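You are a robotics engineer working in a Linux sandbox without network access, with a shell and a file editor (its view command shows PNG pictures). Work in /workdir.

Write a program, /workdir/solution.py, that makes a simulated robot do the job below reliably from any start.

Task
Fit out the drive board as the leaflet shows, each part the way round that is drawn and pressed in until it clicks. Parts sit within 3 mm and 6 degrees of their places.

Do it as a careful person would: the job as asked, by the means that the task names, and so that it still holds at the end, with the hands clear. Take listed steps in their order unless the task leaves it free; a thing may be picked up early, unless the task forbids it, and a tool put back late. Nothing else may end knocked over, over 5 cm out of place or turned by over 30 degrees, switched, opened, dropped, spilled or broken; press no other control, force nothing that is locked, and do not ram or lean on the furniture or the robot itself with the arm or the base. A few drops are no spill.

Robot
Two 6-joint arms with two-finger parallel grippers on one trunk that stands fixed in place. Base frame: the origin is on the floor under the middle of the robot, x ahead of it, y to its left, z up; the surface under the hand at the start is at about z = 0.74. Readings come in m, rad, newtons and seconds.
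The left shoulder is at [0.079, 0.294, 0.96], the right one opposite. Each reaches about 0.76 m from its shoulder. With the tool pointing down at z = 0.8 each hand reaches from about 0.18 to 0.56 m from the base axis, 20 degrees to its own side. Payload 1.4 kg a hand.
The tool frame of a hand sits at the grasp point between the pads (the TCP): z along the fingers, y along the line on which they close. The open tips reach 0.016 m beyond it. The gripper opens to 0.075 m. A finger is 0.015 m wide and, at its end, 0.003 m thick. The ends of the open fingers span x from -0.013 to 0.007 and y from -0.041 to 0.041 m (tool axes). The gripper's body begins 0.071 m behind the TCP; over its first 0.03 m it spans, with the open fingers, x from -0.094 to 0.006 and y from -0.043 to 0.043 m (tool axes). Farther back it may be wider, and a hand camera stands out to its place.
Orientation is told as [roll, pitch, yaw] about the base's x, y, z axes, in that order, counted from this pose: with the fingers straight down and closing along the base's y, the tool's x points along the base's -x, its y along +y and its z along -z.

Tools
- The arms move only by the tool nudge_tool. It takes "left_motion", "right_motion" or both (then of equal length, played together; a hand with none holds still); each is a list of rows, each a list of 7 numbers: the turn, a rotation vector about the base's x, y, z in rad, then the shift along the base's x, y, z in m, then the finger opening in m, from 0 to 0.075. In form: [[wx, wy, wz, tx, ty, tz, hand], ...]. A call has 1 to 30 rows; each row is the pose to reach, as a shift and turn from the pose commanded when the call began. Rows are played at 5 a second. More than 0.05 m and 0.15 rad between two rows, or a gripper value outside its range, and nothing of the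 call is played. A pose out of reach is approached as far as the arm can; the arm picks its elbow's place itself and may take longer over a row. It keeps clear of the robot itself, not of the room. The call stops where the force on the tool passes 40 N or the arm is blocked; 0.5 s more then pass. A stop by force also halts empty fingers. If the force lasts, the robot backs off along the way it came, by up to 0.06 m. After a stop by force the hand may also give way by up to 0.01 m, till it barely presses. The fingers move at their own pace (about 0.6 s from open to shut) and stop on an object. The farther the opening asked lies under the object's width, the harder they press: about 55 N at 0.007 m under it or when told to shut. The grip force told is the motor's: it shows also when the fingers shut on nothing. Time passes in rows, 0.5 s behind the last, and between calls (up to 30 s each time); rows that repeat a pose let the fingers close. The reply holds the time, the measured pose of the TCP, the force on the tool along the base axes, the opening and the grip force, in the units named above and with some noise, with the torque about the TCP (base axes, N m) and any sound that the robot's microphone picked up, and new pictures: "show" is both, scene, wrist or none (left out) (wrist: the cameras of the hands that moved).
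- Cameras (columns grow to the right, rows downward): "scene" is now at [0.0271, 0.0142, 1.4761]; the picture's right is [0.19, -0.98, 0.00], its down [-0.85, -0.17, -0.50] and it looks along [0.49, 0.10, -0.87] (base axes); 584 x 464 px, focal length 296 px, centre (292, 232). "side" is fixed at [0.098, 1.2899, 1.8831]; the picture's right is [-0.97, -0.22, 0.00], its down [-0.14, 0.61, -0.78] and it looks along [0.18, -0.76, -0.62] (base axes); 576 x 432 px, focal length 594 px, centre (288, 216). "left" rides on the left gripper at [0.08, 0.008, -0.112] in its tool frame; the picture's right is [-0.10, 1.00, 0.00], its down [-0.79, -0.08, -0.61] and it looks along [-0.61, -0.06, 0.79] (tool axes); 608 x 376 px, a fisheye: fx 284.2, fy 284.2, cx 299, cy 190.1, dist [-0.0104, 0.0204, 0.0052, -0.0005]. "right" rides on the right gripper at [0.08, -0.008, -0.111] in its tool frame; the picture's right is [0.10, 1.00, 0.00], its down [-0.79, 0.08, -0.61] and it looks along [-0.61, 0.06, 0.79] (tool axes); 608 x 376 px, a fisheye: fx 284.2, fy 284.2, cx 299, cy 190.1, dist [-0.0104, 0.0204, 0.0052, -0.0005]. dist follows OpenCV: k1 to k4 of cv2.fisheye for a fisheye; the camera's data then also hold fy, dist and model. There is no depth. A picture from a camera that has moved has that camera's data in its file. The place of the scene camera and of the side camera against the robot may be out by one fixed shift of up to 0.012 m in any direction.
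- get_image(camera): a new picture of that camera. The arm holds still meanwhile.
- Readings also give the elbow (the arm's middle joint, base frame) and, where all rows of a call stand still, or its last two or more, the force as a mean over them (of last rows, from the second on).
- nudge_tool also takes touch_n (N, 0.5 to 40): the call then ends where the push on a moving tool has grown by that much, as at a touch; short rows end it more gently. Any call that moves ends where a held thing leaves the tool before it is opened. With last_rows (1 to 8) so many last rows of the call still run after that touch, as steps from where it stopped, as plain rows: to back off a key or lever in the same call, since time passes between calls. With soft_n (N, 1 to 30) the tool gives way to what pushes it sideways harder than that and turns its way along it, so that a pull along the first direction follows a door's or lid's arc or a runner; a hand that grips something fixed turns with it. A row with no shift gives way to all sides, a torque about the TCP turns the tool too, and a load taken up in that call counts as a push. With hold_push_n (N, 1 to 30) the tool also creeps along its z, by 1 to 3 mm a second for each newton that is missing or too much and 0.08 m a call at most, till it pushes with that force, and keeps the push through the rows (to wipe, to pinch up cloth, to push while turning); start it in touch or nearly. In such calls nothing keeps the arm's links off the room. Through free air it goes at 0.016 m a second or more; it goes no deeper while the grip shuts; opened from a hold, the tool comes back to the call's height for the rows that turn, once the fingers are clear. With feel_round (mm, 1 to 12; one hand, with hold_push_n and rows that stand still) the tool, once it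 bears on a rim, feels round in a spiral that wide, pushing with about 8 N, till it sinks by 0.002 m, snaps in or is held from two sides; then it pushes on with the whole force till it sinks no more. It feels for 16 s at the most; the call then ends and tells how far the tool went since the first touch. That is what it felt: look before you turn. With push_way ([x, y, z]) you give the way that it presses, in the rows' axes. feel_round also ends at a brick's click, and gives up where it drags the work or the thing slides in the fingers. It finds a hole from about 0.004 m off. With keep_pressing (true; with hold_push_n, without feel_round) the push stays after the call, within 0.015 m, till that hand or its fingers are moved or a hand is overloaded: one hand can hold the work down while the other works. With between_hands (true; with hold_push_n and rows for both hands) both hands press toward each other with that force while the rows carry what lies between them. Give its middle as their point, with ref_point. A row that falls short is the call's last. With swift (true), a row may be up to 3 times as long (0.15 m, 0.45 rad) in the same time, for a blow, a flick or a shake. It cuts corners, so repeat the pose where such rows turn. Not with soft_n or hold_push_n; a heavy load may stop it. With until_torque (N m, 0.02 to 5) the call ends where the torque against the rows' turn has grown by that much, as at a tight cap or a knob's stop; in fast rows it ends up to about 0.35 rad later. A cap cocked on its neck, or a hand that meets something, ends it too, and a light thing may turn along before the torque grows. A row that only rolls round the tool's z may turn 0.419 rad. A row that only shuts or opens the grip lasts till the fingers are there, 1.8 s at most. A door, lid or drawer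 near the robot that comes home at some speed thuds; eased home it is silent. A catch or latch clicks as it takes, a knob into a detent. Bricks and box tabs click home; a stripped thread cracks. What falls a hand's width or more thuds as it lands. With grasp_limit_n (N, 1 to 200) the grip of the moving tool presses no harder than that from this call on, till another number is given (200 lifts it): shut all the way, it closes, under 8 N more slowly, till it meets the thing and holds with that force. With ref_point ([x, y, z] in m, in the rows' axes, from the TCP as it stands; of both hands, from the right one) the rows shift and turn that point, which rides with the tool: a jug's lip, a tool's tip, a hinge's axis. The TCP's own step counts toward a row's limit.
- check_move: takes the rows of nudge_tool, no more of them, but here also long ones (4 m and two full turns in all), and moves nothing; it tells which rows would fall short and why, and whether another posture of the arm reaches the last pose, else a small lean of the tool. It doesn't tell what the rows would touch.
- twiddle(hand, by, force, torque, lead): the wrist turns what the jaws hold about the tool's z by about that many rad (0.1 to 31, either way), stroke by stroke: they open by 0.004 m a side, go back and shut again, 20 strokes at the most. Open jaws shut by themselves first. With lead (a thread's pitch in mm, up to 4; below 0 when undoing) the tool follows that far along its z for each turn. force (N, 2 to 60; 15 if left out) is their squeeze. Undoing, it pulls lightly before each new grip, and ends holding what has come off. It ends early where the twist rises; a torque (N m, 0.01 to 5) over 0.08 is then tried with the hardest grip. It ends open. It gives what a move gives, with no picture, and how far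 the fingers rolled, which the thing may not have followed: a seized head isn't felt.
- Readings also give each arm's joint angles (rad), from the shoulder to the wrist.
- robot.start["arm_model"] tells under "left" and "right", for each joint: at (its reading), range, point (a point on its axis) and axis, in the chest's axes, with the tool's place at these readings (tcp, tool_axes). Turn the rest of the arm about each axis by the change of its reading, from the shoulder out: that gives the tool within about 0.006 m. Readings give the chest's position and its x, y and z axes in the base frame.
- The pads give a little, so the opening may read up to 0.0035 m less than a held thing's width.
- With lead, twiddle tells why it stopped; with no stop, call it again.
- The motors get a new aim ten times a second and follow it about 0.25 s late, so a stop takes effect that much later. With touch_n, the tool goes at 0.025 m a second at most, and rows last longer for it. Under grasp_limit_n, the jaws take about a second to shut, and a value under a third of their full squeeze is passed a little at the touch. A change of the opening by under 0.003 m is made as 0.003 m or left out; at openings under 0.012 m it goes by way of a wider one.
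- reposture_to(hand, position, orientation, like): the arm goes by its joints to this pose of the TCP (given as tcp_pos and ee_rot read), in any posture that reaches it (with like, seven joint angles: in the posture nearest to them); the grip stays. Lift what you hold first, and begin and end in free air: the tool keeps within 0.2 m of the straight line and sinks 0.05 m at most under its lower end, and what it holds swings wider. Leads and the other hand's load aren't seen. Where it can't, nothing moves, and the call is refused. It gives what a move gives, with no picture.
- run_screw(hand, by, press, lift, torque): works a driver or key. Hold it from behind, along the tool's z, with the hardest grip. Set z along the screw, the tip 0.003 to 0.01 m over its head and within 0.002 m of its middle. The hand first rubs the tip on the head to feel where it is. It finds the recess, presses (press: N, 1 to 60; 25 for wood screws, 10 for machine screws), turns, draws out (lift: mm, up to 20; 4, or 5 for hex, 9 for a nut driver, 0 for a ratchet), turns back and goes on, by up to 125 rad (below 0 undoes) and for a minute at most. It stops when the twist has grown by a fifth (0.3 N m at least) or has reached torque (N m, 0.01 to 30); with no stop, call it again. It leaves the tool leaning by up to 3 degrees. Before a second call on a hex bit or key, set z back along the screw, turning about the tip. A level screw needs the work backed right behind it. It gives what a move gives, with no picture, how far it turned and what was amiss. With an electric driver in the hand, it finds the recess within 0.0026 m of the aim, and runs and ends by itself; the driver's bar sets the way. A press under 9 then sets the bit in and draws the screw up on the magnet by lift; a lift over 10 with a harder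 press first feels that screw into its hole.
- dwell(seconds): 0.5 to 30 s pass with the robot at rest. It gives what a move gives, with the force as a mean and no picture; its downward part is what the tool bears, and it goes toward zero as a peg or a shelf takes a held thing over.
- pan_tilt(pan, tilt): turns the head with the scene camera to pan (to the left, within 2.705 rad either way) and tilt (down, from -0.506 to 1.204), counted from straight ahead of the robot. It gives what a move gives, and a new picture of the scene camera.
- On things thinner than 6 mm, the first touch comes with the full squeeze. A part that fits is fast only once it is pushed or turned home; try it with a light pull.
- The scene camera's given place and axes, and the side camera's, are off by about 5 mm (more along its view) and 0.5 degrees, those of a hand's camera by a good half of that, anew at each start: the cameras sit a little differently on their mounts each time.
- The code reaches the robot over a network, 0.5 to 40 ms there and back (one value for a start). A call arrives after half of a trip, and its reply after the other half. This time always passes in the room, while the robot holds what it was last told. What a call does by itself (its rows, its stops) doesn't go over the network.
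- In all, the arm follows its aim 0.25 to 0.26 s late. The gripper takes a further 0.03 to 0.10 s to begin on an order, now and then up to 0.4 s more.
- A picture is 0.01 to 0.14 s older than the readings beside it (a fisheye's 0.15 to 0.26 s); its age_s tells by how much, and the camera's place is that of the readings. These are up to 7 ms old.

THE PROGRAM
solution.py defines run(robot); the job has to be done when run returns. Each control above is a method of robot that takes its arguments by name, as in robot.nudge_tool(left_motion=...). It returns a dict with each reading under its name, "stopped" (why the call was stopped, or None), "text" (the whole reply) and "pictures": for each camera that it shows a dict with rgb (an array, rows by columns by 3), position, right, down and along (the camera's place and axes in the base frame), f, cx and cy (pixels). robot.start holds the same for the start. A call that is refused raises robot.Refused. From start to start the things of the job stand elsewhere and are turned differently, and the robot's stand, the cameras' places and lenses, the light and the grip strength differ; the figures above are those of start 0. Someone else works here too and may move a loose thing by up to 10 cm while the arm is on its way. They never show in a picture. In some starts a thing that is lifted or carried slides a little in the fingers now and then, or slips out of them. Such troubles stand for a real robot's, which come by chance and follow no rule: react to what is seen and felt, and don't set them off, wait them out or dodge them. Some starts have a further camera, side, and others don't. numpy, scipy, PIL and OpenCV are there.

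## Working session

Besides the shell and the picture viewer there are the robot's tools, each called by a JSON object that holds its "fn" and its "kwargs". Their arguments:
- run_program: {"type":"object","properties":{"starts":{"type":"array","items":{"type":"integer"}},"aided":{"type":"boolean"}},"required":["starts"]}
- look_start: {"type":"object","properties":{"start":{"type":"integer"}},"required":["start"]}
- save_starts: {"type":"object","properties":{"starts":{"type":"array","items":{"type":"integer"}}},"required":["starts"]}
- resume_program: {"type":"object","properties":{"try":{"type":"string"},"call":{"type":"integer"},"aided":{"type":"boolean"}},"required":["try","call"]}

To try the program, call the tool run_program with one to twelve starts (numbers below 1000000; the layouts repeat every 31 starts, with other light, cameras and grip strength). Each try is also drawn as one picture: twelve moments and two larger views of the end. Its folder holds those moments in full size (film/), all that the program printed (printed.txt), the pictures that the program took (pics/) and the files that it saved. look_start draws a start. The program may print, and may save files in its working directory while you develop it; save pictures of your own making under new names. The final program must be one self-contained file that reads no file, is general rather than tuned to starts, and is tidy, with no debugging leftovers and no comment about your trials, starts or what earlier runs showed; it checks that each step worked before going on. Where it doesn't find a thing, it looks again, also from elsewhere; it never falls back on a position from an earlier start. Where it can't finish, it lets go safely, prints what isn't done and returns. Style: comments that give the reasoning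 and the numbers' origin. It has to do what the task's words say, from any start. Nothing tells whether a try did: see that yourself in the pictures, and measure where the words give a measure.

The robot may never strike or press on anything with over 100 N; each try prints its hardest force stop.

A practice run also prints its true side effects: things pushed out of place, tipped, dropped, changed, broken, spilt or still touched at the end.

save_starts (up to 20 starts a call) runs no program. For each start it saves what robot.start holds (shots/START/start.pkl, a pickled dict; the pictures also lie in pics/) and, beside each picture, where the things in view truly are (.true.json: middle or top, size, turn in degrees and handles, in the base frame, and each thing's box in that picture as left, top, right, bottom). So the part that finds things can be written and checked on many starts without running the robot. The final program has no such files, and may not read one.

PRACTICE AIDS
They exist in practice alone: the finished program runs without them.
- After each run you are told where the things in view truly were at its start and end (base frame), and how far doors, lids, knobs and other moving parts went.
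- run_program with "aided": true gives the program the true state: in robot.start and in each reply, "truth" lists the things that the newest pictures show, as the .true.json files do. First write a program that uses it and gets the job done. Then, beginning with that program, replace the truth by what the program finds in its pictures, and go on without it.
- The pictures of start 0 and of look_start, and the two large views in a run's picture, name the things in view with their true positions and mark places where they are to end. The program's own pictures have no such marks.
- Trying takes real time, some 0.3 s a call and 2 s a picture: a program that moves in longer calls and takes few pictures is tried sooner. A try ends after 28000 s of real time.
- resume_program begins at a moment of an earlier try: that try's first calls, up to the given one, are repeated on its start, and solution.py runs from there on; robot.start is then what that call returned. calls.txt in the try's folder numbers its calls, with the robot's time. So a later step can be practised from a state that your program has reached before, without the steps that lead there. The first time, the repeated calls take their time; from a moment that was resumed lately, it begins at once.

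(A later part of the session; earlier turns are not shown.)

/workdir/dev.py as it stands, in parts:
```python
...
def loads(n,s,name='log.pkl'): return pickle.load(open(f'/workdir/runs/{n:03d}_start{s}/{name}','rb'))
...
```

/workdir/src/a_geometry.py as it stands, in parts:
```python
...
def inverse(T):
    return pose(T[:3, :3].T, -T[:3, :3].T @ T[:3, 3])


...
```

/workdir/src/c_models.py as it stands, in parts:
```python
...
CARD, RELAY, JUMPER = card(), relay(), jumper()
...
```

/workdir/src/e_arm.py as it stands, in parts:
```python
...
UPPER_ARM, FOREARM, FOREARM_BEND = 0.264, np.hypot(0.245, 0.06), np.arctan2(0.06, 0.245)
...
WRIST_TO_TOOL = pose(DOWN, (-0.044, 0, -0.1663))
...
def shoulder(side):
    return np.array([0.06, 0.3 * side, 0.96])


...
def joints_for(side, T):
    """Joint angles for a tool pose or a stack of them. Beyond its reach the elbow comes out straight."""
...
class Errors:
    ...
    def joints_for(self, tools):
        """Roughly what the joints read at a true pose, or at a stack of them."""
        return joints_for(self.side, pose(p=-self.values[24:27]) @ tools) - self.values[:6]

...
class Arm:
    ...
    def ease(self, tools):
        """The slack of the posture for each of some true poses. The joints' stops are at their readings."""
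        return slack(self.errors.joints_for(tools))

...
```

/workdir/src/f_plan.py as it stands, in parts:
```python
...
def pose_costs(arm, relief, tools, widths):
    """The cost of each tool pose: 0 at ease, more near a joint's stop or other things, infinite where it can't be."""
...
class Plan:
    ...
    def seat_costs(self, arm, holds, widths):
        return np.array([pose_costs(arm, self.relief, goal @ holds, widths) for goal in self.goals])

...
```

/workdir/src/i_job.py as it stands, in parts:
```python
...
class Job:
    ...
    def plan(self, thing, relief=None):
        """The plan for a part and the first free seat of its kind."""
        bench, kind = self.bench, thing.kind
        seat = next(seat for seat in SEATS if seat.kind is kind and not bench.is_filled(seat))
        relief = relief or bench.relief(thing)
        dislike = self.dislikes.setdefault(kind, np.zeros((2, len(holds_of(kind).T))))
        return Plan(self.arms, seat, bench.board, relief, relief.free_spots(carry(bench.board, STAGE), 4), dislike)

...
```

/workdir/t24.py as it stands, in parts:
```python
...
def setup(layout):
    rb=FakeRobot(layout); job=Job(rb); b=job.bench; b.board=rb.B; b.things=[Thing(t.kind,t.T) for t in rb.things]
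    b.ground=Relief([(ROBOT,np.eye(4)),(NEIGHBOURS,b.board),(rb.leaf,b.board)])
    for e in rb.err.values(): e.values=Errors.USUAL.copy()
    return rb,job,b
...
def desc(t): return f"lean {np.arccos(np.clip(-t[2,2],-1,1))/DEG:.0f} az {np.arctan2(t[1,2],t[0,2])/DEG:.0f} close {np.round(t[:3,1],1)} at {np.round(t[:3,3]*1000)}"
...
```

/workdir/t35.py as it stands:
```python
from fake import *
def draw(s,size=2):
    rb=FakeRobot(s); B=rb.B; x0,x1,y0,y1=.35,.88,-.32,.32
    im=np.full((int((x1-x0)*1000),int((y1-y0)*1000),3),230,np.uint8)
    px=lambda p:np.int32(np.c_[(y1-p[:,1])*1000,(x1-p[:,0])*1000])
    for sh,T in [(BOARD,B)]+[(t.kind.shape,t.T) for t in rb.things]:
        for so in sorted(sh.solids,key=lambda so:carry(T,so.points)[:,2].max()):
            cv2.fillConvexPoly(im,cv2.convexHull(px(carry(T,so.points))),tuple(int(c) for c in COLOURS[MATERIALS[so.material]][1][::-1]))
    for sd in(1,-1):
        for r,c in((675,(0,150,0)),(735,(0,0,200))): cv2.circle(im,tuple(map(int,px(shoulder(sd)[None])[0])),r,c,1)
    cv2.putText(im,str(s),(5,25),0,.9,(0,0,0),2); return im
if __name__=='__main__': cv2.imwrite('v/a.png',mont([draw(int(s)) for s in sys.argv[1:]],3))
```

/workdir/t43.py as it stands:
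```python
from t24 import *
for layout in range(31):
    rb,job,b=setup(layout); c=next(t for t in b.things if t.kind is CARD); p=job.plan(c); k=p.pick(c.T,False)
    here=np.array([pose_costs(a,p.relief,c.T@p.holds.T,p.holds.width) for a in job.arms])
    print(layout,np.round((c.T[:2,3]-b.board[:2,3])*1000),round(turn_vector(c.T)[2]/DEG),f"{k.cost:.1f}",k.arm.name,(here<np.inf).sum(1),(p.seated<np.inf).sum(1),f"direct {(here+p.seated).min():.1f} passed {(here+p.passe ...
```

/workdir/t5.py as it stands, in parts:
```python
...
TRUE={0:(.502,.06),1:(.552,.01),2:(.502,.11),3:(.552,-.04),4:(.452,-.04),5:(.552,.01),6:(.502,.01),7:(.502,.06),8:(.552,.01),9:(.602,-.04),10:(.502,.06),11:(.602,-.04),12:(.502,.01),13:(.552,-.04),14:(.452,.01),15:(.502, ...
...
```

```bash
cd /workdir; python3 t35.py 16 22 11 9; timeout 500 python3 t43.py 2>&1 | cut -c1-150
```

```text
fake lacks scrap tray
fake lacks fuse holder
fake lacks card stand
fake lacks scrap tray
fake lacks fuse holder
fake lacks card stand
0 [  70. -249.] -27 3.5 right [ 1 36] [20  2] direct 3.5 passed inf [(-117.0, 1)]
fake lacks fuse holder
fake lacks card stand
1 [  71. -216.] 22 3.7 right [0 8] [2 2] direct 3.7 passed inf [(-68.0, 1)]
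2 [  13. -216.] -2 3.0 left [14 78] [28  0] direct 3.0 passed inf [(-92.0, 1)]
fake lacks card stand
3 [ 122. -170.] -31 3.5 right [ 0 13] [1 3] direct 3.5 passed inf [(-121.0, 1)]
4 [  38. -226.] 9 1.0 right [  0 107] [14 47] direct 1.0 passed inf [(-81.0, 1)]
fake lacks scrap tray
fake lacks fuse holder
fake lacks card stand
5 [ 105. -249.] 0 3.7 right [ 0 10] [2 2] direct 3.7 passed inf [(-90.0, 1)]
6 [  64. -217.] 0 2.8 right [ 0 77] [11  7] direct 2.8 passed inf [(-90.0, 1)]
fake lacks fuse holder
fake lacks card stand
7 [  95. -237.] 32 3.5 right [ 0 30] [20  2] direct 3.5 passed inf [(-58.0, 1)]
fake lacks card stand
8 [  72. -212.] 0 3.7 right [ 0 12] [2 2] direct 3.7 passed inf [(-90.0, 1)]
fake lacks scrap tray
fake lacks fuse holder
9 [   4. -204.] -10 4.8 right [ 0 39] [0 1] direct 4.8 passed inf [(-100.0, 1)]
10 [ 113. -215.] -8 3.5 right [ 0 28] [20  2] direct 3.5 passed inf [(-98.0, 1)]
fake lacks scrap tray
fake lacks fuse holder
fake lacks card stand
11 [ 105. -237.] 30 4.8 right [0 7] [0 1] direct 4.8 passed inf [(-60.0, 1)]
fake lacks card stand
12 [ 120. -241.] 0 2.8 right [0 8] [11  7] direct 2.8 passed inf [(-90.0, 1)]
fake lacks scrap tray
fake lacks card stand
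13 [ 104. -243.] -23 2.9 right [ 0 16] [1 3] direct 2.9 passed inf [(-113.0, 1)]
14 [  83. -230.] 34 2.3 right [ 0 74] [39 31] direct 2.3 passed inf [(-56.0, 1)]
fake lacks scrap tray
fake lacks card stand
15 [  48. -251.] -9 3.5 right [ 0 84] [20  2] direct 3.5 passed inf [(-99.0, 1)]
16 [  44. -211.] 23 35.0 right [ 1 14] [3 0] direct inf passed inf [(-67.0, 1)]
17 [   7. -201.] -20 1.9 right [ 5 75] [39 31] direct 1.9 passed inf [(-110.0, 1)]
fake lacks scrap tray
fake lacks card stand
18 [  80. -210.] 2 1.0 right [  0 109] [14 47] direct 1.0 passed inf [(-88.0, 1)]
fake lacks scrap tray
19 [ -10. -203.] -5 2.8 right [  5 105] [11  7] direct 2.8 passed inf [(-95.0, 1)]
20 [  58. -237.] -15 1.9 right [ 4 83] [39 31] direct 1.9 passed inf [(-105.0, 1)]
fake lacks fuse holder
fake lacks card stand
21 [  45. -251.] -21 2.2 right [ 0 80] [ 3 19] direct 2.2 passed inf [(-111.0, 1)]
22 [  92. -204.] 25 3.7 right [0 5] [2 2] direct 3.7 passed inf [(-65.0, 1)]
fake lacks scrap tray
fake lacks fuse holder
fake lacks card stand
23 [  76. -208.] 2 5.4 left [ 1 32] [28  0] direct 5.4 passed inf [(-88.0, 1)]
fake lacks scrap tray
fake lacks card stand
24 [  72. -243.] -26 2.8 right [ 1 65] [11  7] direct 2.8 passed inf [(-116.0, 1)]
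fake lacks scrap tray
25 [ -30. -246.] -4 2.9 right [  0 119] [1 3] direct 2.9 passed inf [(-94.0, 1)]
fake lacks fuse holder
fake lacks card stand
26 [  76. -255.] 0 2.9 right [0 7] [1 3] direct 2.9 passed inf [(-90.0, 1)]
fake lacks card stand
27 [  99. -196.] -35 3.0 right [ 0 15] [1 3] direct 3.0 passed inf [(-125.0, 1)]
fake lacks card stand
28 [ 120. -158.] -22 2.8 right [ 0 23] [11  7] direct 2.8 passed inf [(-112.0, 1)]
fake lacks scrap tray
29 [  56. -218.] -20 1.1 right [ 1 92] [14 47] direct 1.1 passed inf [(-110.0, 1)]
fake lacks scrap tray
fake lacks fuse holder
30 [  13. -203.] 9 3.3 left [  6 104] [20  2] direct 3.3 passed inf [(-81.0, 1)]
```

View /workdir/v/a.png

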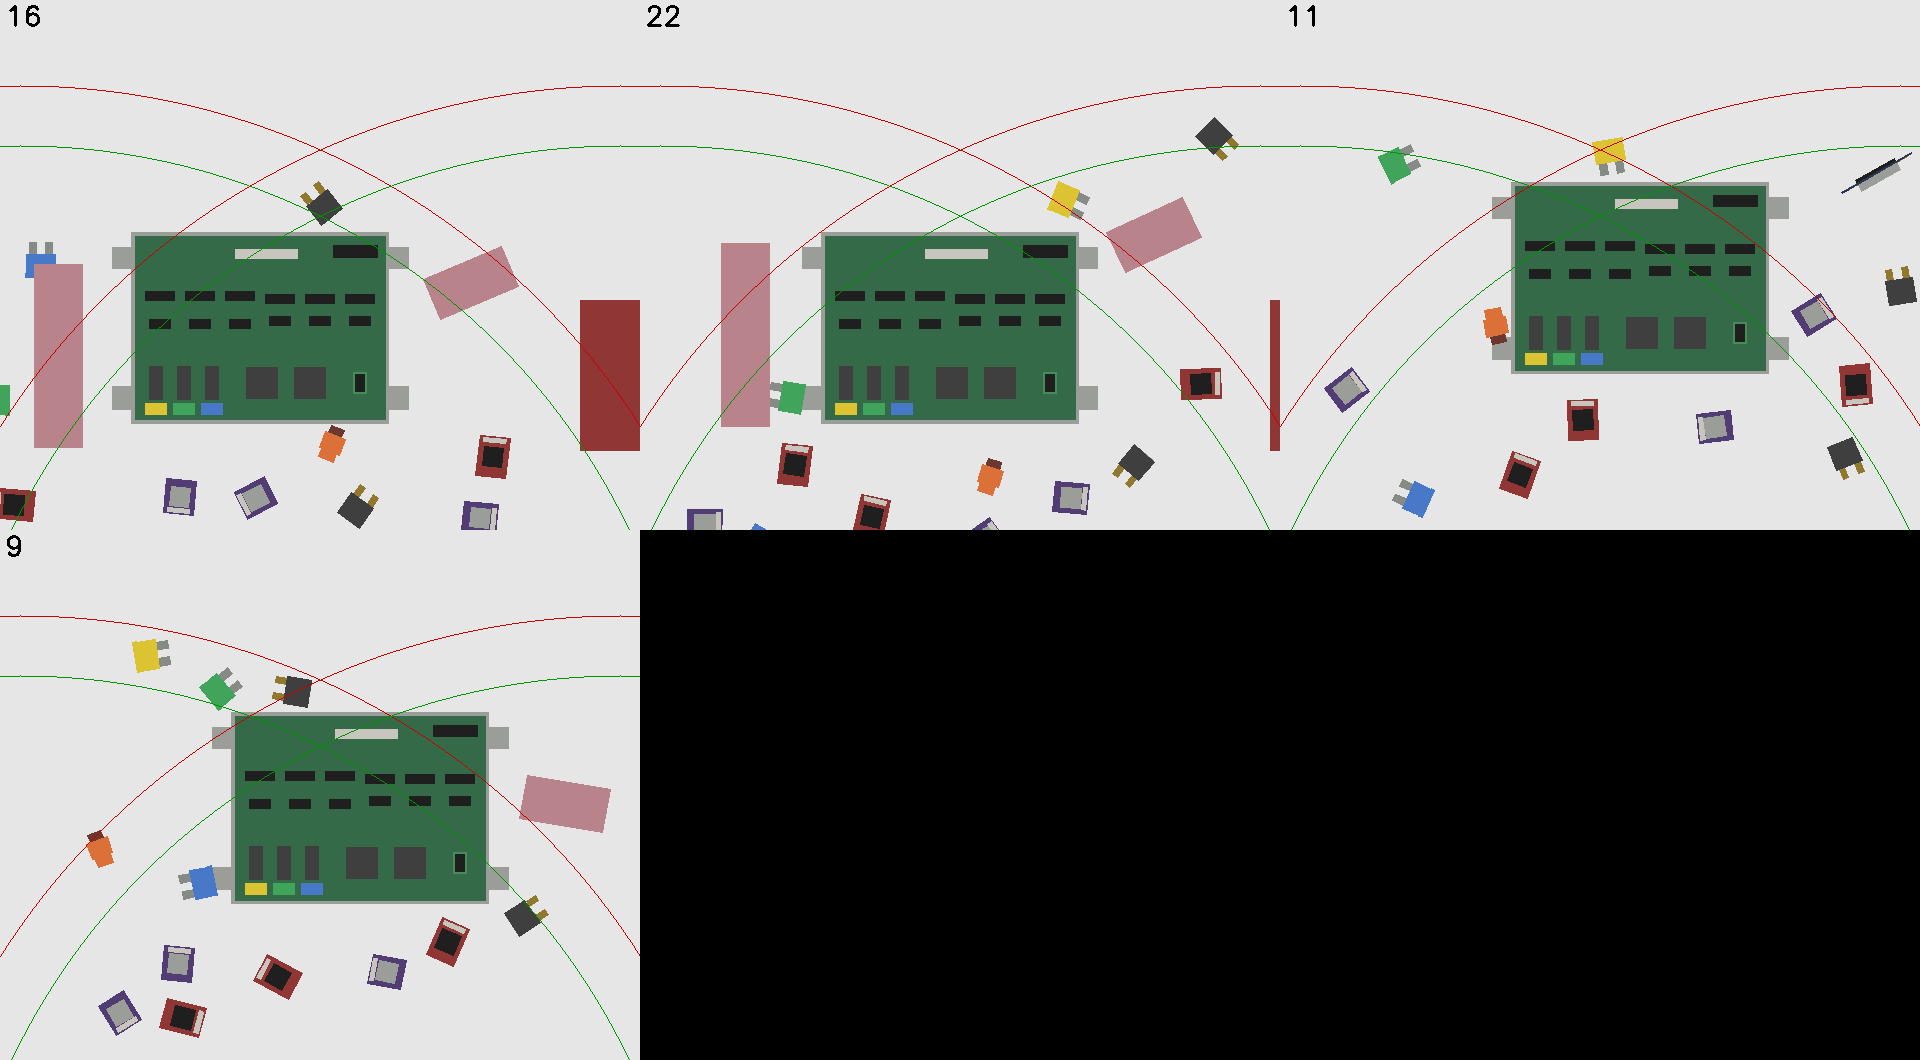

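```bash
cd /workdir; cat t5.py | head -30; python3 - <<'E'
from t24 import *
from t5 import TRUE
print(TRUE)
E
ls shots | head -50; ls runs
```

```text
from dev import *
TRUE={0:(.502,.06),1:(.552,.01),2:(.502,.11),3:(.552,-.04),4:(.452,-.04),5:(.552,.01),6:(.502,.01),7:(.502,.06),8:(.552,.01),9:(.602,-.04),10:(.502,.06),11:(.602,-.04),12:(.502,.01),13:(.552,-.04),14:(.452,.01),15:(.502,.06),16:(.552,.06),17:(.452,.01),18:(.452,-.04),19:(.502,.01),20:(.452,.01),21:(.502,-.04),22:(.552,.01),23:(.502,.11),24:(.502,.01),25:(.552,-.04),26:(.552,-.04),27:(.552,-.04),28:(.502,.01),29:(.452,-.04),30:(.502,.06)}
def find_board(view):
    g=np.stack(np.meshgrid(np.arange(.3,.65,.01),np.arange(-.4,.3,.01),[BENCH]),-1).reshape(-1,3)
    view.rgb=view.raw*np.float32(PALETTE[0]/usual_colour(view.sample(view.project(g),view.raw)))
    B=pose(p=[.5,0,BENCH+BOARD_HEIGHT])
    for reach,yaws in ((.25,[0]),(.04,np.arange(-6,7,3))):
        P=Patch(view,B[:3,3],.17,reach,size=45)
        m,s,B=max((P.slide(BOARD,twisted(B,[0,0,y*DEG,0,0,0])) for y in yaws),key=lambda r:r[1])
    return m,B
if __name__=='__main__':
  for s in range(31):
    v=View(start(s)['pictures']['scene']); t=time.time(); m,B=find_board(v)
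    print(s,round(m,2),(B[:2,3]-TRUE[s])/MM,round(turn_vector(B)[2]/DEG),round(time.time()-t,1))
{0: (0.502, 0.06), 1: (0.552, 0.01), 2: (0.502, 0.11), 3: (0.552, -0.04), 4: (0.452, -0.04), 5: (0.552, 0.01), 6: (0.502, 0.01), 7: (0.502, 0.06), 8: (0.552, 0.01), 9: (0.602, -0.04), 10: (0.502, 0.06), 11: (0.602, -0.04), 12: (0.502, 0.01), 13: (0.552, -0.04), 14: (0.452, 0.01), 15: (0.502, 0.06), 16: (0.552, 0.06), 17: (0.452, 0.01), 18: (0.452, -0.04), 19: (0.502, 0.01), 20: (0.452, 0.01), 21: (0.502, -0.04), 22: (0.552, 0.01), 23: (0.502, 0.11), 24: (0.502, 0.01), 25: (0.552, -0.04), 26: (0.552, -0.04), 27: (0.552, -0.04), 28: (0.502, 0.01), 29: (0.452, -0.04), 30: (0.502, 0.06)}
0
1
10
11
12
13
14
15
16
17
18
19
2
20
21
22
23
24
25
26
27
28
29
3
30
4
5
6
7
8
9
003_start5
004_start17
005_start17
006_start17
007_start17
008_start0
008_start11
008_start14
008_start2
008_start21
008_start9
009_start17
010_start17
010_start4
011_start14
011_start17
011_start20
011_start4
012_start11
012_start12
012_start14
012_start15
012_start16
012_start19
012_start2
012_start21
012_start25
012_start27
012_start5
012_start9
013_start11
013_start14
013_start17
013_start20
013_start4
013_start9
```

```bash
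cd /workdir; cat > t44.py <<'E'
from t24 import *
def stretch(side,T):
    wrist=T@inverse(WRIST_TO_TOOL); x,y,z=wrist[:3,3]-shoulder(side); q=joints_for(side,T); pitch=q[3]-np.pi+q[1]+q[2]
    return np.hypot(np.hypot(x,y)-.02+.074*np.sin(pitch),z+.074*np.cos(pitch))-UPPER_ARM-FOREARM,q
for layout in map(int,sys.argv[1:]):
    rb,job,b=setup(layout); c=next(t for t in b.things if t.kind is CARD); p=job.plan(c); H=p.holds
    print(layout,len(H.T))
    for a in job.arms:
        here=pose_costs(a,p.relief,c.T@H.T,H.width); seat=p.seat_costs(a,H.T,H.width)[0]
        for k in range(len(H.T)):
            T=p.goals[0]@H.T[k]; s,q=stretch(a.side,T); s2,q2=stretch(a.side,c.T@H.T[k])
            if s<.012 and T[2,2]<-.3 and abs(q[5])<2.1 and (here[k]<np.inf or seat[k]<np.inf): print(a.name,k,desc(H.T[k]),f"w{H.width[k]*1000:.0f} cost {H.cost[k]:.2f} seating {H.seating[k]:.1f} | seat s{s*1000:.0f} {seat[k]:.1f} ease {a.ease(T):.2f} | here s{s2*1000:.0f} {here[k]:.1f} ease {a.ease(c.T@H.T[k]):.2f}")
E
python3 t44.py 16 11 1
```

```text
16 402
left 12 lean 36 az 0 close [0. 1. 0.] at [-19.   0.  39.] w44 cost 1.23 seating 1.5 | seat s-30 0.1 ease 0.39 | here s116 inf ease -0.30
left 13 lean 42 az 0 close [0. 1. 0.] at [-19.   0.  35.] w44 cost 1.34 seating 2.1 | seat s-53 0.0 ease 0.62 | here s106 inf ease -0.30
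left 14 lean 48 az 0 close [0. 1. 0.] at [-20.   0.  36.] w44 cost 1.99 seating 2.6 | seat s-74 0.0 ease 0.79 | here s98 inf ease -0.30
left 15 lean 54 az 0 close [0. 1. 0.] at [-21.   0.  32.] w44 cost 2.19 seating inf | seat s-94 0.7 ease 0.93 | here s89 inf ease -0.30
right 14 lean 48 az 0 close [0. 1. 0.] at [-20.   0.  36.] w44 cost 1.99 seating 2.6 | seat s-5 inf ease -0.02 | here s-147 0.0 ease 1.25
right 15 lean 54 az 0 close [0. 1. 0.] at [-21.   0.  32.] w44 cost 2.19 seating inf | seat s-23 0.8 ease 0.31 | here s-168 0.0 ease 1.07
right 17 lean 60 az 0 close [0. 1. 0.] at [-20.   0.  34.] w44 cost 1.70 seating inf | seat s-39 inf ease 0.48 | here s-183 0.7 ease 0.87
right 18 lean 60 az 0 close [0. 1. 0.] at [-20.   0.  33.] w44 cost 1.82 seating inf | seat s-39 inf ease 0.48 | here s-183 0.7 ease 0.87
right 21 lean 66 az 0 close [0. 1. 0.] at [-19.   0.  58.] w44 cost 2.45 seating inf | seat s-52 inf ease 0.60 | here s-198 0.0 ease 0.73
right 26 lean 72 az 0 close [0. 1. 0.] at [-19.   0.  57.] w44 cost 2.45 seating inf | seat s-64 inf ease 0.71 | here s-209 0.7 ease 0.52
fake lacks scrap tray
fake lacks fuse holder
fake lacks card stand
11 402
right 13 lean 42 az 0 close [0. 1. 0.] at [-19.   0.  35.] w44 cost 1.34 seating 2.1 | seat s0 inf ease -0.30 | here s-17 0.2 ease 0.22
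right 14 lean 48 az 0 close [0. 1. 0.] at [-20.   0.  36.] w44 cost 1.99 seating 2.6 | seat s-21 0.1 ease 0.28 | here s-37 0.0 ease 0.46
right 15 lean 54 az 0 close [0. 1. 0.] at [-21.   0.  32.] w44 cost 2.19 seating inf | seat s-41 0.7 ease 0.50 | here s-55 0.0 ease 0.63
right 17 lean 60 az 0 close [0. 1. 0.] at [-20.   0.  34.] w44 cost 1.70 seating inf | seat s-57 inf ease 0.65 | here s-70 0.7 ease 0.76
right 18 lean 60 az 0 close [0. 1. 0.] at [-20.   0.  33.] w44 cost 1.82 seating inf | seat s-57 inf ease 0.65 | here s-70 0.7 ease 0.76
right 21 lean 66 az 0 close [0. 1. 0.] at [-19.   0.  58.] w44 cost 2.45 seating inf | seat s-71 inf ease 0.76 | here s-84 0.0 ease 0.85
right 26 lean 72 az 0 close [0. 1. 0.] at [-19.   0.  57.] w44 cost 2.45 seating inf | seat s-83 inf ease 0.85 | here s-95 0.7 ease 0.93
fake lacks fuse holder
fake lacks card stand
1 402
left 13 lean 42 az 0 close [0. 1. 0.] at [-19.   0.  35.] w44 cost 1.34 seating 2.1 | seat s-27 0.1 ease 0.35 | here s164 inf ease -0.30
left 14 lean 48 az 0 close [0. 1. 0.] at [-20.   0.  36.] w44 cost 1.99 seating 2.6 | seat s-48 0.0 ease 0.57 | here s155 inf ease -0.30
left 15 lean 54 az 0 close [0. 1. 0.] at [-21.   0.  32.] w44 cost 2.19 seating inf | seat s-67 0.7 ease 0.73 | here s147 inf ease -0.30
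right 12 lean 36 az 0 close [0. 1. 0.] at [-19.   0.  39.] w44 cost 1.23 seating 1.5 | seat s6 inf ease -0.30 | here s-84 0.0 ease 0.86
right 13 lean 42 az 0 close [0. 1. 0.] at [-19.   0.  35.] w44 cost 1.34 seating 2.1 | seat s-16 0.4 ease 0.20 | here s-108 0.0 ease 1.02
right 14 lean 48 az 0 close [0. 1. 0.] at [-20.   0.  36.] w44 cost 1.99 seating 2.6 | seat s-36 0.0 ease 0.45 | here s-130 0.0 ease 1.15
right 15 lean 54 az 0 close [0. 1. 0.] at [-21.   0.  32.] w44 cost 2.19 seating inf | seat s-55 0.7 ease 0.63 | here s-150 inf ease 1.13
right 21 lean 66 az 0 close [0. 1. 0.] at [-19.   0.  58.] w44 cost 2.45 seating inf | seat s-84 inf ease 0.86 | here s-180 0.7 ease 0.80
```

```bash
cd /workdir; cat dbg.py; cat rec.py; cat t26.py; ls runs/012_start11 | head; for s in 11 9 25 27 5 16; do echo "== $s"; grep -n -i -E "card" runs/012_start$s/printed.txt | head -8 | cut -c1-220; done
```

```text
import traceback
U=np.array([DEG]*3+[MM]*3)
np.set_printoptions(precision=1,suppress=True,linewidth=220)
VERB=[0]
def say(level,*a):
    if level<=VERB[0]: print(*a)
    note('say',' '.join(map(str,a)),level)
def desc(t): return f"lean {np.arccos(np.clip(-t[2,2],-1,1))/DEG:.0f} az {np.arctan2(t[1,2],t[0,2])/DEG:.0f} close {np.round(t[:3,1],1)} at {np.round(t[:3,3]*1000)}"
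def wrap(cls,name):
    def deco(f):
        old=getattr(cls,name); setattr(cls,name,lambda *a,**k:f(old,*a,**k))
    return deco
def now(s): return f"t{s.arms[0].reply['time_s']:.0f}"
def logview(s,arm,view,tag=''):
    note('look',tag,arm.name,view.T,arm.mount,view.rgb.mean((0,1))/view.raw.mean((0,1)),arm.load and (arm.load.kind.name,arm.load_pose),s.bench.board,[(t.kind.name,t.T) for t in s.bench.things],arm.other.T,arm.other.load and (arm.other.load.kind.name,arm.other.load_pose),view.at)
@wrap(Arm,'picture')
def _(old,arm):
    v=old(arm); v.at=len(LOG)-1; v.arm=arm
    while LOG[v.at][0]=='note': v.at-=1
    return v
@wrap(Job,'survey')
def _(old,s):
    rv=Bench.review
    def first(b):
        for v in b.views: logview(s,v.arm,v,'survey')
        Bench.review=rv
        if not globals().get('NO_REVIEW'): rv(b)
    Bench.review=first; old(s)
@wrap(Bench,'search')
def _(old,b,kind,hints):
    r=old(b,kind,hints); n=b.lacks(kind); say(2,'  search',kind.name,n,[round(float(a),2) for a,*_ in r],[np.round(carry(T,kind.middle)*1000) for a,T,_ in r[:n]]); return r
@wrap(Job,'look')
def _(old,s,arm):
    T0=arm.T; view=old(s,arm); logview(s,arm,view)
    say(3,f"  {now(s)} look {arm.name[0]} cam {twist_between(T0,arm.T)/U if view.placed else None}"); return view
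@wrap(Job,'find_load')
def _(old,s,arm,slips=()):
    watched=True; H0=arm.hold; r=old(s,arm,slips); note('held',arm.name,watched,arm.load.kind.name,arm.T,H0,arm.hold,r)
    say(2 if arm.hold is not H0 else 3,f"  {now(s)} held{'2' if watched else '1'} {twist_between(arm.T@inverse(H0),arm.load_pose)/U} {r:.2f} w{arm.opening*1000:.1f}"); return r
@wrap(Job,'refit')
def _(old,s,arm,thing):
    T=thing.T; sc=old(s,arm,thing); say(2,f'  {now(s)} refit {twist_between(T,thing.T)/U} {sc:.2f} local {arm.local/U}'); note('part',thing.kind.name,thing.T); return sc
@wrap(Job,'grasp')
def _(old,s,arm,thing,T,number,span):
    try: old(s,arm,thing,T,number,span)
    finally: say(1,f"{now(s)} grasp {arm.name} {desc(arm.T)} w {span*1000:.1f}/{arm.opening*1000:.1f}")
@wrap(Job,'take')
def _(old,s,thing,pick,aside): say(1,f"{now(s)} take {thing.kind.name} {pick.arm.name} cost {pick.cost:.1f} {'aside' if aside else ''} at {np.round(thing.middle*1000)}"); old(s,thing,pick,aside)
@wrap(Job,'set_down')
def _(old,s,arm,T): say(1,f"{now(s)} stage {desc(T@arm.hold)}"); old(s,arm,T)
@wrap(Job,'hand_over')
def _(old,s,arm,*a): say(1,f"{now(s)} pass"); old(s,arm,*a)
@wrap(Job,'slide')
def _(old,s,thing,k): say(0,f"{now(s)} slide {thing.kind.name} at {np.round(thing.middle[:2]*1000)} {k.arm.name} F{k.force} {desc(pose(k.axes,k.way[0]))} by {np.round(k.shift[:2]*1000)}"); old(s,thing,k)
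@wrap(Job,'seek')
def _(old,s,kinds): say(0,f"{now(s)} seek {[k.name for k in kinds]}"); old(s,kinds)
@wrap(Job,'post_watcher')
def _(old,s,arm,T):
    r=old(s,arm,T); say(1 if r else 0,f"  watcher {r} eye {np.round(((arm.other.T@arm.other.mount)-T)[:3,3]*1000)} {desc(arm.other.T)}"); return r
@wrap(Job,'plug')
def _(old,s,arm,seat,goal):
    s.goal=goal; say(1,f"{now(s)} plug {seat.name} {arm.name} {desc(goal@arm.hold)}"); old(s,arm,seat,goal)
@wrap(Job,'line_up')
def _(old,s,arm,goal,*a):
    n=len(LOG); r=old(s,arm,goal,*a); say(1,f"  lined {twist_between(goal,arm.load_pose)/U} looks {sum(e[0]=='note' and e[1][0]=='look' for e in LOG[n:])}"); return r
@wrap(Job,'let_go')
def _(old,s,arm,T):
    say(2,f"  let go at {twist_between(T,arm.load_pose)/U}")
    return old(s,arm,T)
@wrap(Job,'recover')
def _(old,s):
    say(1,f"{now(s)} TROUBLE {traceback.format_exc()[-200:]}"); old(s)
@wrap(Arm,'press')
def _(old,arm,home,point,forces):
    n=len(LOG); H=arm.reading_for(home); z0=twist_between(H,arm.reading)/U; old(arm,home,point,forces); txt=f'  press {arm.clicked} from {z0}'
    for e in LOG[n:]:
        if e[0]=='nudge_tool':
            d=e[2]; T=pose(Rotation.from_euler("xyz",d[arm.name+"_ee_rot"]).as_matrix()@DOWN,d[arm.name+'_tcp_pos'])
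            txt+=f"\n     {twist_between(H,T)/U} F{np.array(d[arm.name+'_wrist_force'])} {d.get('heard') or ''} {d['stopped'] or ''}"
    say(2,txt)
    if not arm.clicked: say(0,f"t{arm.reply['time_s']:.0f} no click {arm.load.kind.name}")
@wrap(Arm,'play')
def _(old,arm,*a,**k):
    old(arm,*a,**k); d=arm.reply
    if 'out of reach' in d['text']: say(0 if 'meet' in d['text'] else 1,f"  !! t{d['time_s']:.0f} {arm.name} {d['text'][d['text'].index('out of reach')+44:][:60]}")
    if d['stopped'] or (d.get('heard') and 'snap' not in str(d['heard'])): say(0,f"  !! t{d['time_s']:.0f} {arm.name} {str(d['stopped'])[:90]} heard {d.get('heard')}")
real_run=run
def run(robot):
    try: real_run(Recorder(robot))
    except Exception: print(traceback.format_exc()[-900:])
    finally: dump()
import pickle,time
LOG=[]
def note(*a):
    LOG.append(('note',a))
class Recorder:
    def __init__(s,r): s.r=r; s.Refused=r.Refused; s.start=r.start; LOG.append(('start',{},r.start))
    def __getattr__(s,n):
        f=getattr(s.r,n)
        def g(**k):
            d=f(**k); LOG.append((n,k,d)); return d
        return g
def dump(): pickle.dump(LOG,open('log.pkl','wb'))
from dev import *
from t5 import TRUE
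def heldtrace(n,s,t0,t1):
    for v in looks(n,s):
        if t0<=v.t<=t1:
            h=v.held or v.other_held
            if not h: continue
            k=KINDS[h[0]]; tr=true_of(v,k,h[1],s); c=carry(h[1],k.middle)
            if tr: print(f"{v.t:.0f} {v.h[0]}{'*' if v.held else ' '} true in board {np.round((carry(inverse(v.B),tr[0]))/MM,0)} yaw {tr[2]} tilt {tr[1]} est-true {np.round((c-tr[0])/MM,1)} esttilt {np.arccos(min(1,h[1][2,2]))/DEG:.0f}")
def crops(n,s,times,size=300,r=.04):
    vs=looks(n,s); out=[]
    for t in times:
        v=min(vs,key=lambda v:abs(v.t-t)); h=v.held or v.other_held; k=KINDS[h[0]]; p=carry(h[1],k.middle); uv=v.project(p); q=r*284/np.linalg.norm(v.T[:3,3]-p)
        im=overlay(v,[(k.shape,h[1])],v.scene,size,(*(uv-q),*(uv+q))); cv2.putText(im,f'{v.t:.0f}{v.h[0]}',(3,14),0,.5,(0,255,255)); out.append(im)
    return out
if __name__=='__main__':
    a=sys.argv[1:]; heldtrace(*map(int,a))

def brief(n,s,t0,t1,level=2):
    t=0
    for e in loads(n,s):
        if e[0]!='note': t=e[2].get('time_s',t)
        elif e[1][0]=='say' and t0<=t<=t1 and e[1][2]<=level and 'search' not in e[1][1]:
            m=e[1][1]; print(m.split()[0]+' TROUBLE '+m.strip().split('\n')[-1][-60:] if 'TROUBLE' in m else m.split('\n')[0][:170])
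calls.txt
film
film.png
log.pkl
pics
printed.txt
solution.py
== 11
1:Not done: processor card (CPU), red driver (axis 3), red driver (axis 2), red driver (axis 1), purple driver (axis 4), purple driver (axis 5), purple driver (axis 6), blue fuse (fuse), green fuse (fuse), yellow fuse (f
== 9
1:Not done: processor card (CPU), red driver (axis 3), red driver (axis 2), red driver (axis 1), purple driver (axis 4), purple driver (axis 5), purple driver (axis 6), blue fuse (fuse), green fuse (fuse), yellow fuse (f
== 25
1:Not done: processor card (CPU), red driver (axis 3), red driver (axis 2), red driver (axis 1), purple driver (axis 4), purple driver (axis 5), purple driver (axis 6), blue fuse (fuse), green fuse (fuse), yellow fuse (f
== 27
1:Not done: processor card (CPU), red driver (axis 3), red driver (axis 2), red driver (axis 1), purple driver (axis 4), purple driver (axis 5), purple driver (axis 6), blue fuse (fuse), green fuse (fuse), yellow fuse (f
== 5
1:Not done: processor card (CPU), red driver (axis 3), red driver (axis 2), red driver (axis 1), purple driver (axis 4), purple driver (axis 5), purple driver (axis 6), blue fuse (fuse), green fuse (fuse), yellow fuse (f
== 16
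1:Not done: processor card (CPU), red driver (axis 3), red driver (axis 2), red driver (axis 1), purple driver (axis 4), purple driver (axis 5), purple driver (axis 6), blue fuse (fuse), green fuse (fuse), yellow fuse (f
```

```bash
cd /workdir; cat > t45.py <<'E'
from t26 import *
n=int(sys.argv[1])
for s in map(int,sys.argv[2:]):
    on=False; print('==',s)
    for e in loads(n,s):
        if e[0]=='note' and e[1][0]=='say':
            m=e[1][1]
            if ' take ' in m: on='card' in m
            if on and e[1][2]<=2 and 'search' not in m: print(m[:400])
E
python3 t45.py 13 9 11 20 4
```

```text
== 9
t1054 take processor card right cost 4.7  at [ 592. -232.  775.]
t1068 TROUBLE c
                  ~~~^^^^^^^^^^^^^
  File "solution.py", line 1793, in refit
    raise Trouble(f"the {thing.kind.name} isn't where it was")
<run_path>.Trouble: the processor card isn't where it was

t1068 seek ['processor card']
t1076 take processor card right cost 5.3  at [ 581. -245.  776.]
  t1097 refit [-0.  -0.4 -0.2  1.6  0.1 -0.2] 0.80 local [-0.  -0.2  0.3 -0.8  1.6 -0.4]
  t1099 refit [ 0.  -0.3  0.5  1.   0.7 -0. ] 0.71 local [-0.1 -0.2  0.3 -0.1  1.7 -0.4]
t1103 grasp right lean 50 az 1 close [-0.  1. -0.] at [ 565. -244.  783.] w 44.0/43.0
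  t1105 held1 [0.1 0.  0.  0.6 0.  0.3] 0.73 w43.0
t1105 plug CPU right lean 48 az -0 close [-0.  1. -0.] at [644. -27. 805.]
  watcher True eye [ -9. 259. 179.] lean 50 az -75 close [ 0.8 -0.3  0.5] at [624.  99. 922.]
  t1116 held2 [ 0.   0.7  0.3 -0.8 -0.   0.1] 0.59 w43.0
  t1119 held2 [ 0.1 -0.2  0.   0.3  0.   0.1] 0.58 w43.0
  t1123 held2 [ 0.   0.7  0.5 -0.5 -0.1  0. ] 0.48 w43.0
  lined [-0.  -0.  -0.1 -0.  -0.3  0.6] looks 7
  press True from [ 0.1 -0.1 -0.1  0.9 -0.5  7. ]
     [ 0.   1.4  0.9 -3.   0.8 -2.6] F[6.8 1.3 9.1]  
     [ -0.2   2.1   1.   -5.6  -0.3 -12.5] F[-0.5 -0.5 17.6] snap 
     [ 0.1 -0.1  0.3  0.6 -0.3  0.4] F[-5.6 -3.2 -0.4]  
  t1142 held2 [-0.1 -0.2  0.5  0.3 -0.1 -0.2] 0.49 w43.0
  let go at [ 0.1 -0.2  0.8  1.2 -0.5  0.1]
  t1145 refit [-0.  -0.2 -0.1  1.6 -0.5 -0.4] 0.41 local [-0.  -0.2  0.2  0.5 -1.1 -1.4]
== 11
t116 take processor card right cost 4.8  at [ 709. -280.  776.]
  t151 refit [-0.  -0.5 -2.5 -1.2  5.7 -0.8] 0.89 local [ 0.2 -0.2 -0.3 -0.   0.4  0.3]
  t153 refit [-0.2  0.1  0.   0.4  0.1  0.3] 0.52 local [ 0.2 -0.  -0.2 -0.4  0.2 -0.1]
t156 grasp right lean 49 az 29 close [-0.5  0.9 -0. ] at [ 692. -283.  784.] w 44.0/42.9
  t158 held1 [-0.2  0.4  0.1 -0.4 -0.1 -0.5] 0.75 w42.9
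t158 plug CPU right lean 49 az -0 close [ 0.  1. -0.] at [658. -38. 807.]
  watcher True eye [ 14. 243. 115.] lean 70 az -60 close [0.7 0.1 0.7] at [698.  74. 904.]
  t169 held2 [ 0.1  0.8  0.6 -0.5 -0.   0.1] 0.56 w42.9
  t171 held2 [ 0.1 -0.4  0.1 -0.  -0.   0.1] 0.67 w42.9
  t176 held2 [-0.  -0.3  0.1  0.1 -0.  -0.1] 0.54 w42.9
  lined [ 0.1  0.  -0.1 -0.  -0.2  0.5] looks 5
  press True from [ 0.1 -0.  -0.2  1.1 -0.8  7. ]
     [-0.5  0.9  0.6 -3.7 -0.1 -2.2] F[ 6.7  0.6 10.7]  
     [ -0.8   1.8   0.5  -5.7  -2.1 -12.1] F[ 0.4 -0.7 20. ] snap 
     [ 0.   0.   0.3  0.6 -0.3  0.1] F[-10.8  -6.3  -1.3]  
  t187 held2 [ 0.   0.   0.2 -0.  -0.1 -0. ] 0.55 w42.9
  let go at [ 0.1  0.1  0.4  0.7 -0.3  0.2]
  t190 refit [ 0.1 -0.  -0.6  1.  -0.3 -0.5] 0.57 local [-0.  -0.1  0.1 -0.1 -0.7 -0.5]
== 20
t44 take processor card right cost 1.7  at [ 509. -226.  775.]
  t79 refit [-0.2 -0.5 -0.2  0.6  3.  -0.2] 0.55 local [ 0.1 -0.1 -0.1 -0.1 -0.1  0.6]
  t81 refit [ 0.1  0.  -0.1  0.4  1.   0.4] 0.56 local [-0.1 -0.  -0.1  0.1 -0.6  0.4]
t84 grasp right lean 30 az 72 close [-1.   0.3 -0. ] at [ 508. -226.  791.] w 11.8/11.2
  t86 held1 [-0.6  0.1  0.2 -0.5 -1.5  1.3] 0.50 w11.2
t86 plug CPU right lean 30 az 90 close [-1.  0.  0.] at [525.   7. 813.]
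  watcher True eye [-244.   75.   97.] lean 50 az -15 close [ 0.3  1.  -0. ] at [414.  44. 866.]
  t95 held2 [-0.3  0.  -0.  -0.1 -0.9  0.5] 0.67 w11.2
  t98 held2 [ 0.2 -0.  -0.   0.2 -0.1 -0.1] 0.48 w11.2
  t103 held2 [ 0.1 -0.  -0.   0.  -0.   0.1] 0.51 w11.2
  lined [ 0.1 -0.4 -0.2  0.2  0.2 -1.7] looks 7
  press True from [ 0.1 -0.4 -0.2  0.4 -0.3  7.5]
     [-0.7 -0.  -0.3 -1.9 -2.8  0.1] F[1.  1.3 9.9]  
     [-1.1  0.1 -0.2 -3.1 -3.  -5.4] F[-2.6 -1.7 19.2] snap 
     [-0.1 -0.4 -0.2  0.  -0.6 -0.2] F[-11.3  -7.   -0.8]  
  t123 held2 [ 0.  -0.  -0.1 -0.   0.1 -0.1] 0.44 w11.2
  let go at [-0.  -0.5 -0.2  0.2 -0.5  0.4]
  t127 refit [ 0.3 -0.1 -0.3  0.1  1.6 -0.9] 0.50 local [ 0.   0.   0.1 -0.1 -0.1 -0.2]
== 4
t43 take processor card right cost 0.8  at [ 494. -276.  775.]
  t76 refit [-0.1  0.1  0.2 -1.1 -1.2 -0. ] 0.45 local [0.  0.  0.  0.  0.  1.1]
  t78 refit [-0.  -0.  -0.1 -0.1 -0.9  0. ] 0.45 local [0.  0.  0.  0.  0.  1.7]
t81 grasp right lean 6 az 94 close [1.  0.2 0. ] at [ 492. -277.  805.] w 11.8/11.0
  t83 held1 [-0.5  0.3 -0.4  0.  -0.   0.3] 0.38 w11.0
t83 plug CPU right lean 7 az 87 close [1. 0. 0.] at [530. -49. 828.]
  watcher True eye [-243.   76.   98.] lean 50 az -15 close [ 0.3  1.  -0. ] at [417. -17. 864.]
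  t92 held2 [-0.2 -0.4 -0.   0.3  0.   0.6] 0.54 w11.0
  t95 held2 [ 0.3  0.2  0.1 -0.2  0.2  0.1] 0.42 w11.0
  t100 held2 [ 0.1 -0.  -0.1 -0.  -0.   0. ] 0.45 w11.0
  lined [ 0.3  0.2 -0.2 -1.2  1.   0. ] looks 7
  press False from [ 0.3  0.2 -0.2 -2.3  0.7  8.1]
     [-0.7  0.9 -0.4 -2.6 -2.8  4.7] F[ 1.3  0.  15.6]  
     [-1.   1.1 -0.2 -5.4 -2.9  1.8] F[ 1.4  0.5 21.6]  
     [-1.2  1.6 -0.3 -6.2 -3.8 -1.4] F[ 1.8  0.7 27.4]  
     [-1.3  1.7 -0.2 -7.3 -4.  -5.2] F[-0.5 -0.7 30.2]  
     [-1.3  1.6 -0.2 -7.8 -4.2 -6. ] F[ 1.8  1.4 35. ]  
     [ 0.2  0.5 -0.1 -2.7  1.   6.8] F[-7.  -3.4  8.7]  
t127 no click processor card
  t129 held2 [-0.4 -0.2  0.1  0.1 -0.2  0.3] 0.41 w11.0
  t132 held2 [ 0.1 -0.1 -0.   0.1  0.  -0.5] 0.44 w11.0
  t135 held2 [0.1 0.1 0.3 0.  0.1 0.4] 0.38 w11.0
  t138 held2 [-0.6 -0.  -0.2 -0.  -0.5 -0.3] 0.36 w11.0
  lined [-0.4 -0.  -0.1 -0.5 -0.  -1. ] looks 4
  press True from [-0.4 -0.1 -0.2 -0.   0.4  7.1]
     [-0.9  0.3 -0.1 -1.8 -2.4 -0.4] F[ 0.   1.3 10.3]  
     [-1.3  0.3 -0.  -3.1 -2.8 -5.4] F[ 0.   2.4 20.4] snap 
     [-0.2 -0.4  0.  -0.3 -0.2  0.1] F[0.7 0.3 0.9]  
  t146 held2 [ 0.3 -0.3 -0.1  0.2  0.3  0.1] 0.33 w11.0
  let go at [ 0.1 -0.6 -0.   0.4 -0.5  0.4]
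t149 TROUBLE c
                  ~~~^^^^^^^^^^^^^
  File "solution.py", line 1793, in refit
    raise Trouble(f"the {thing.kind.name} isn't where it was")
<run_path>.Trouble: the processor card isn't where it was

t149 seek ['processor card']
```

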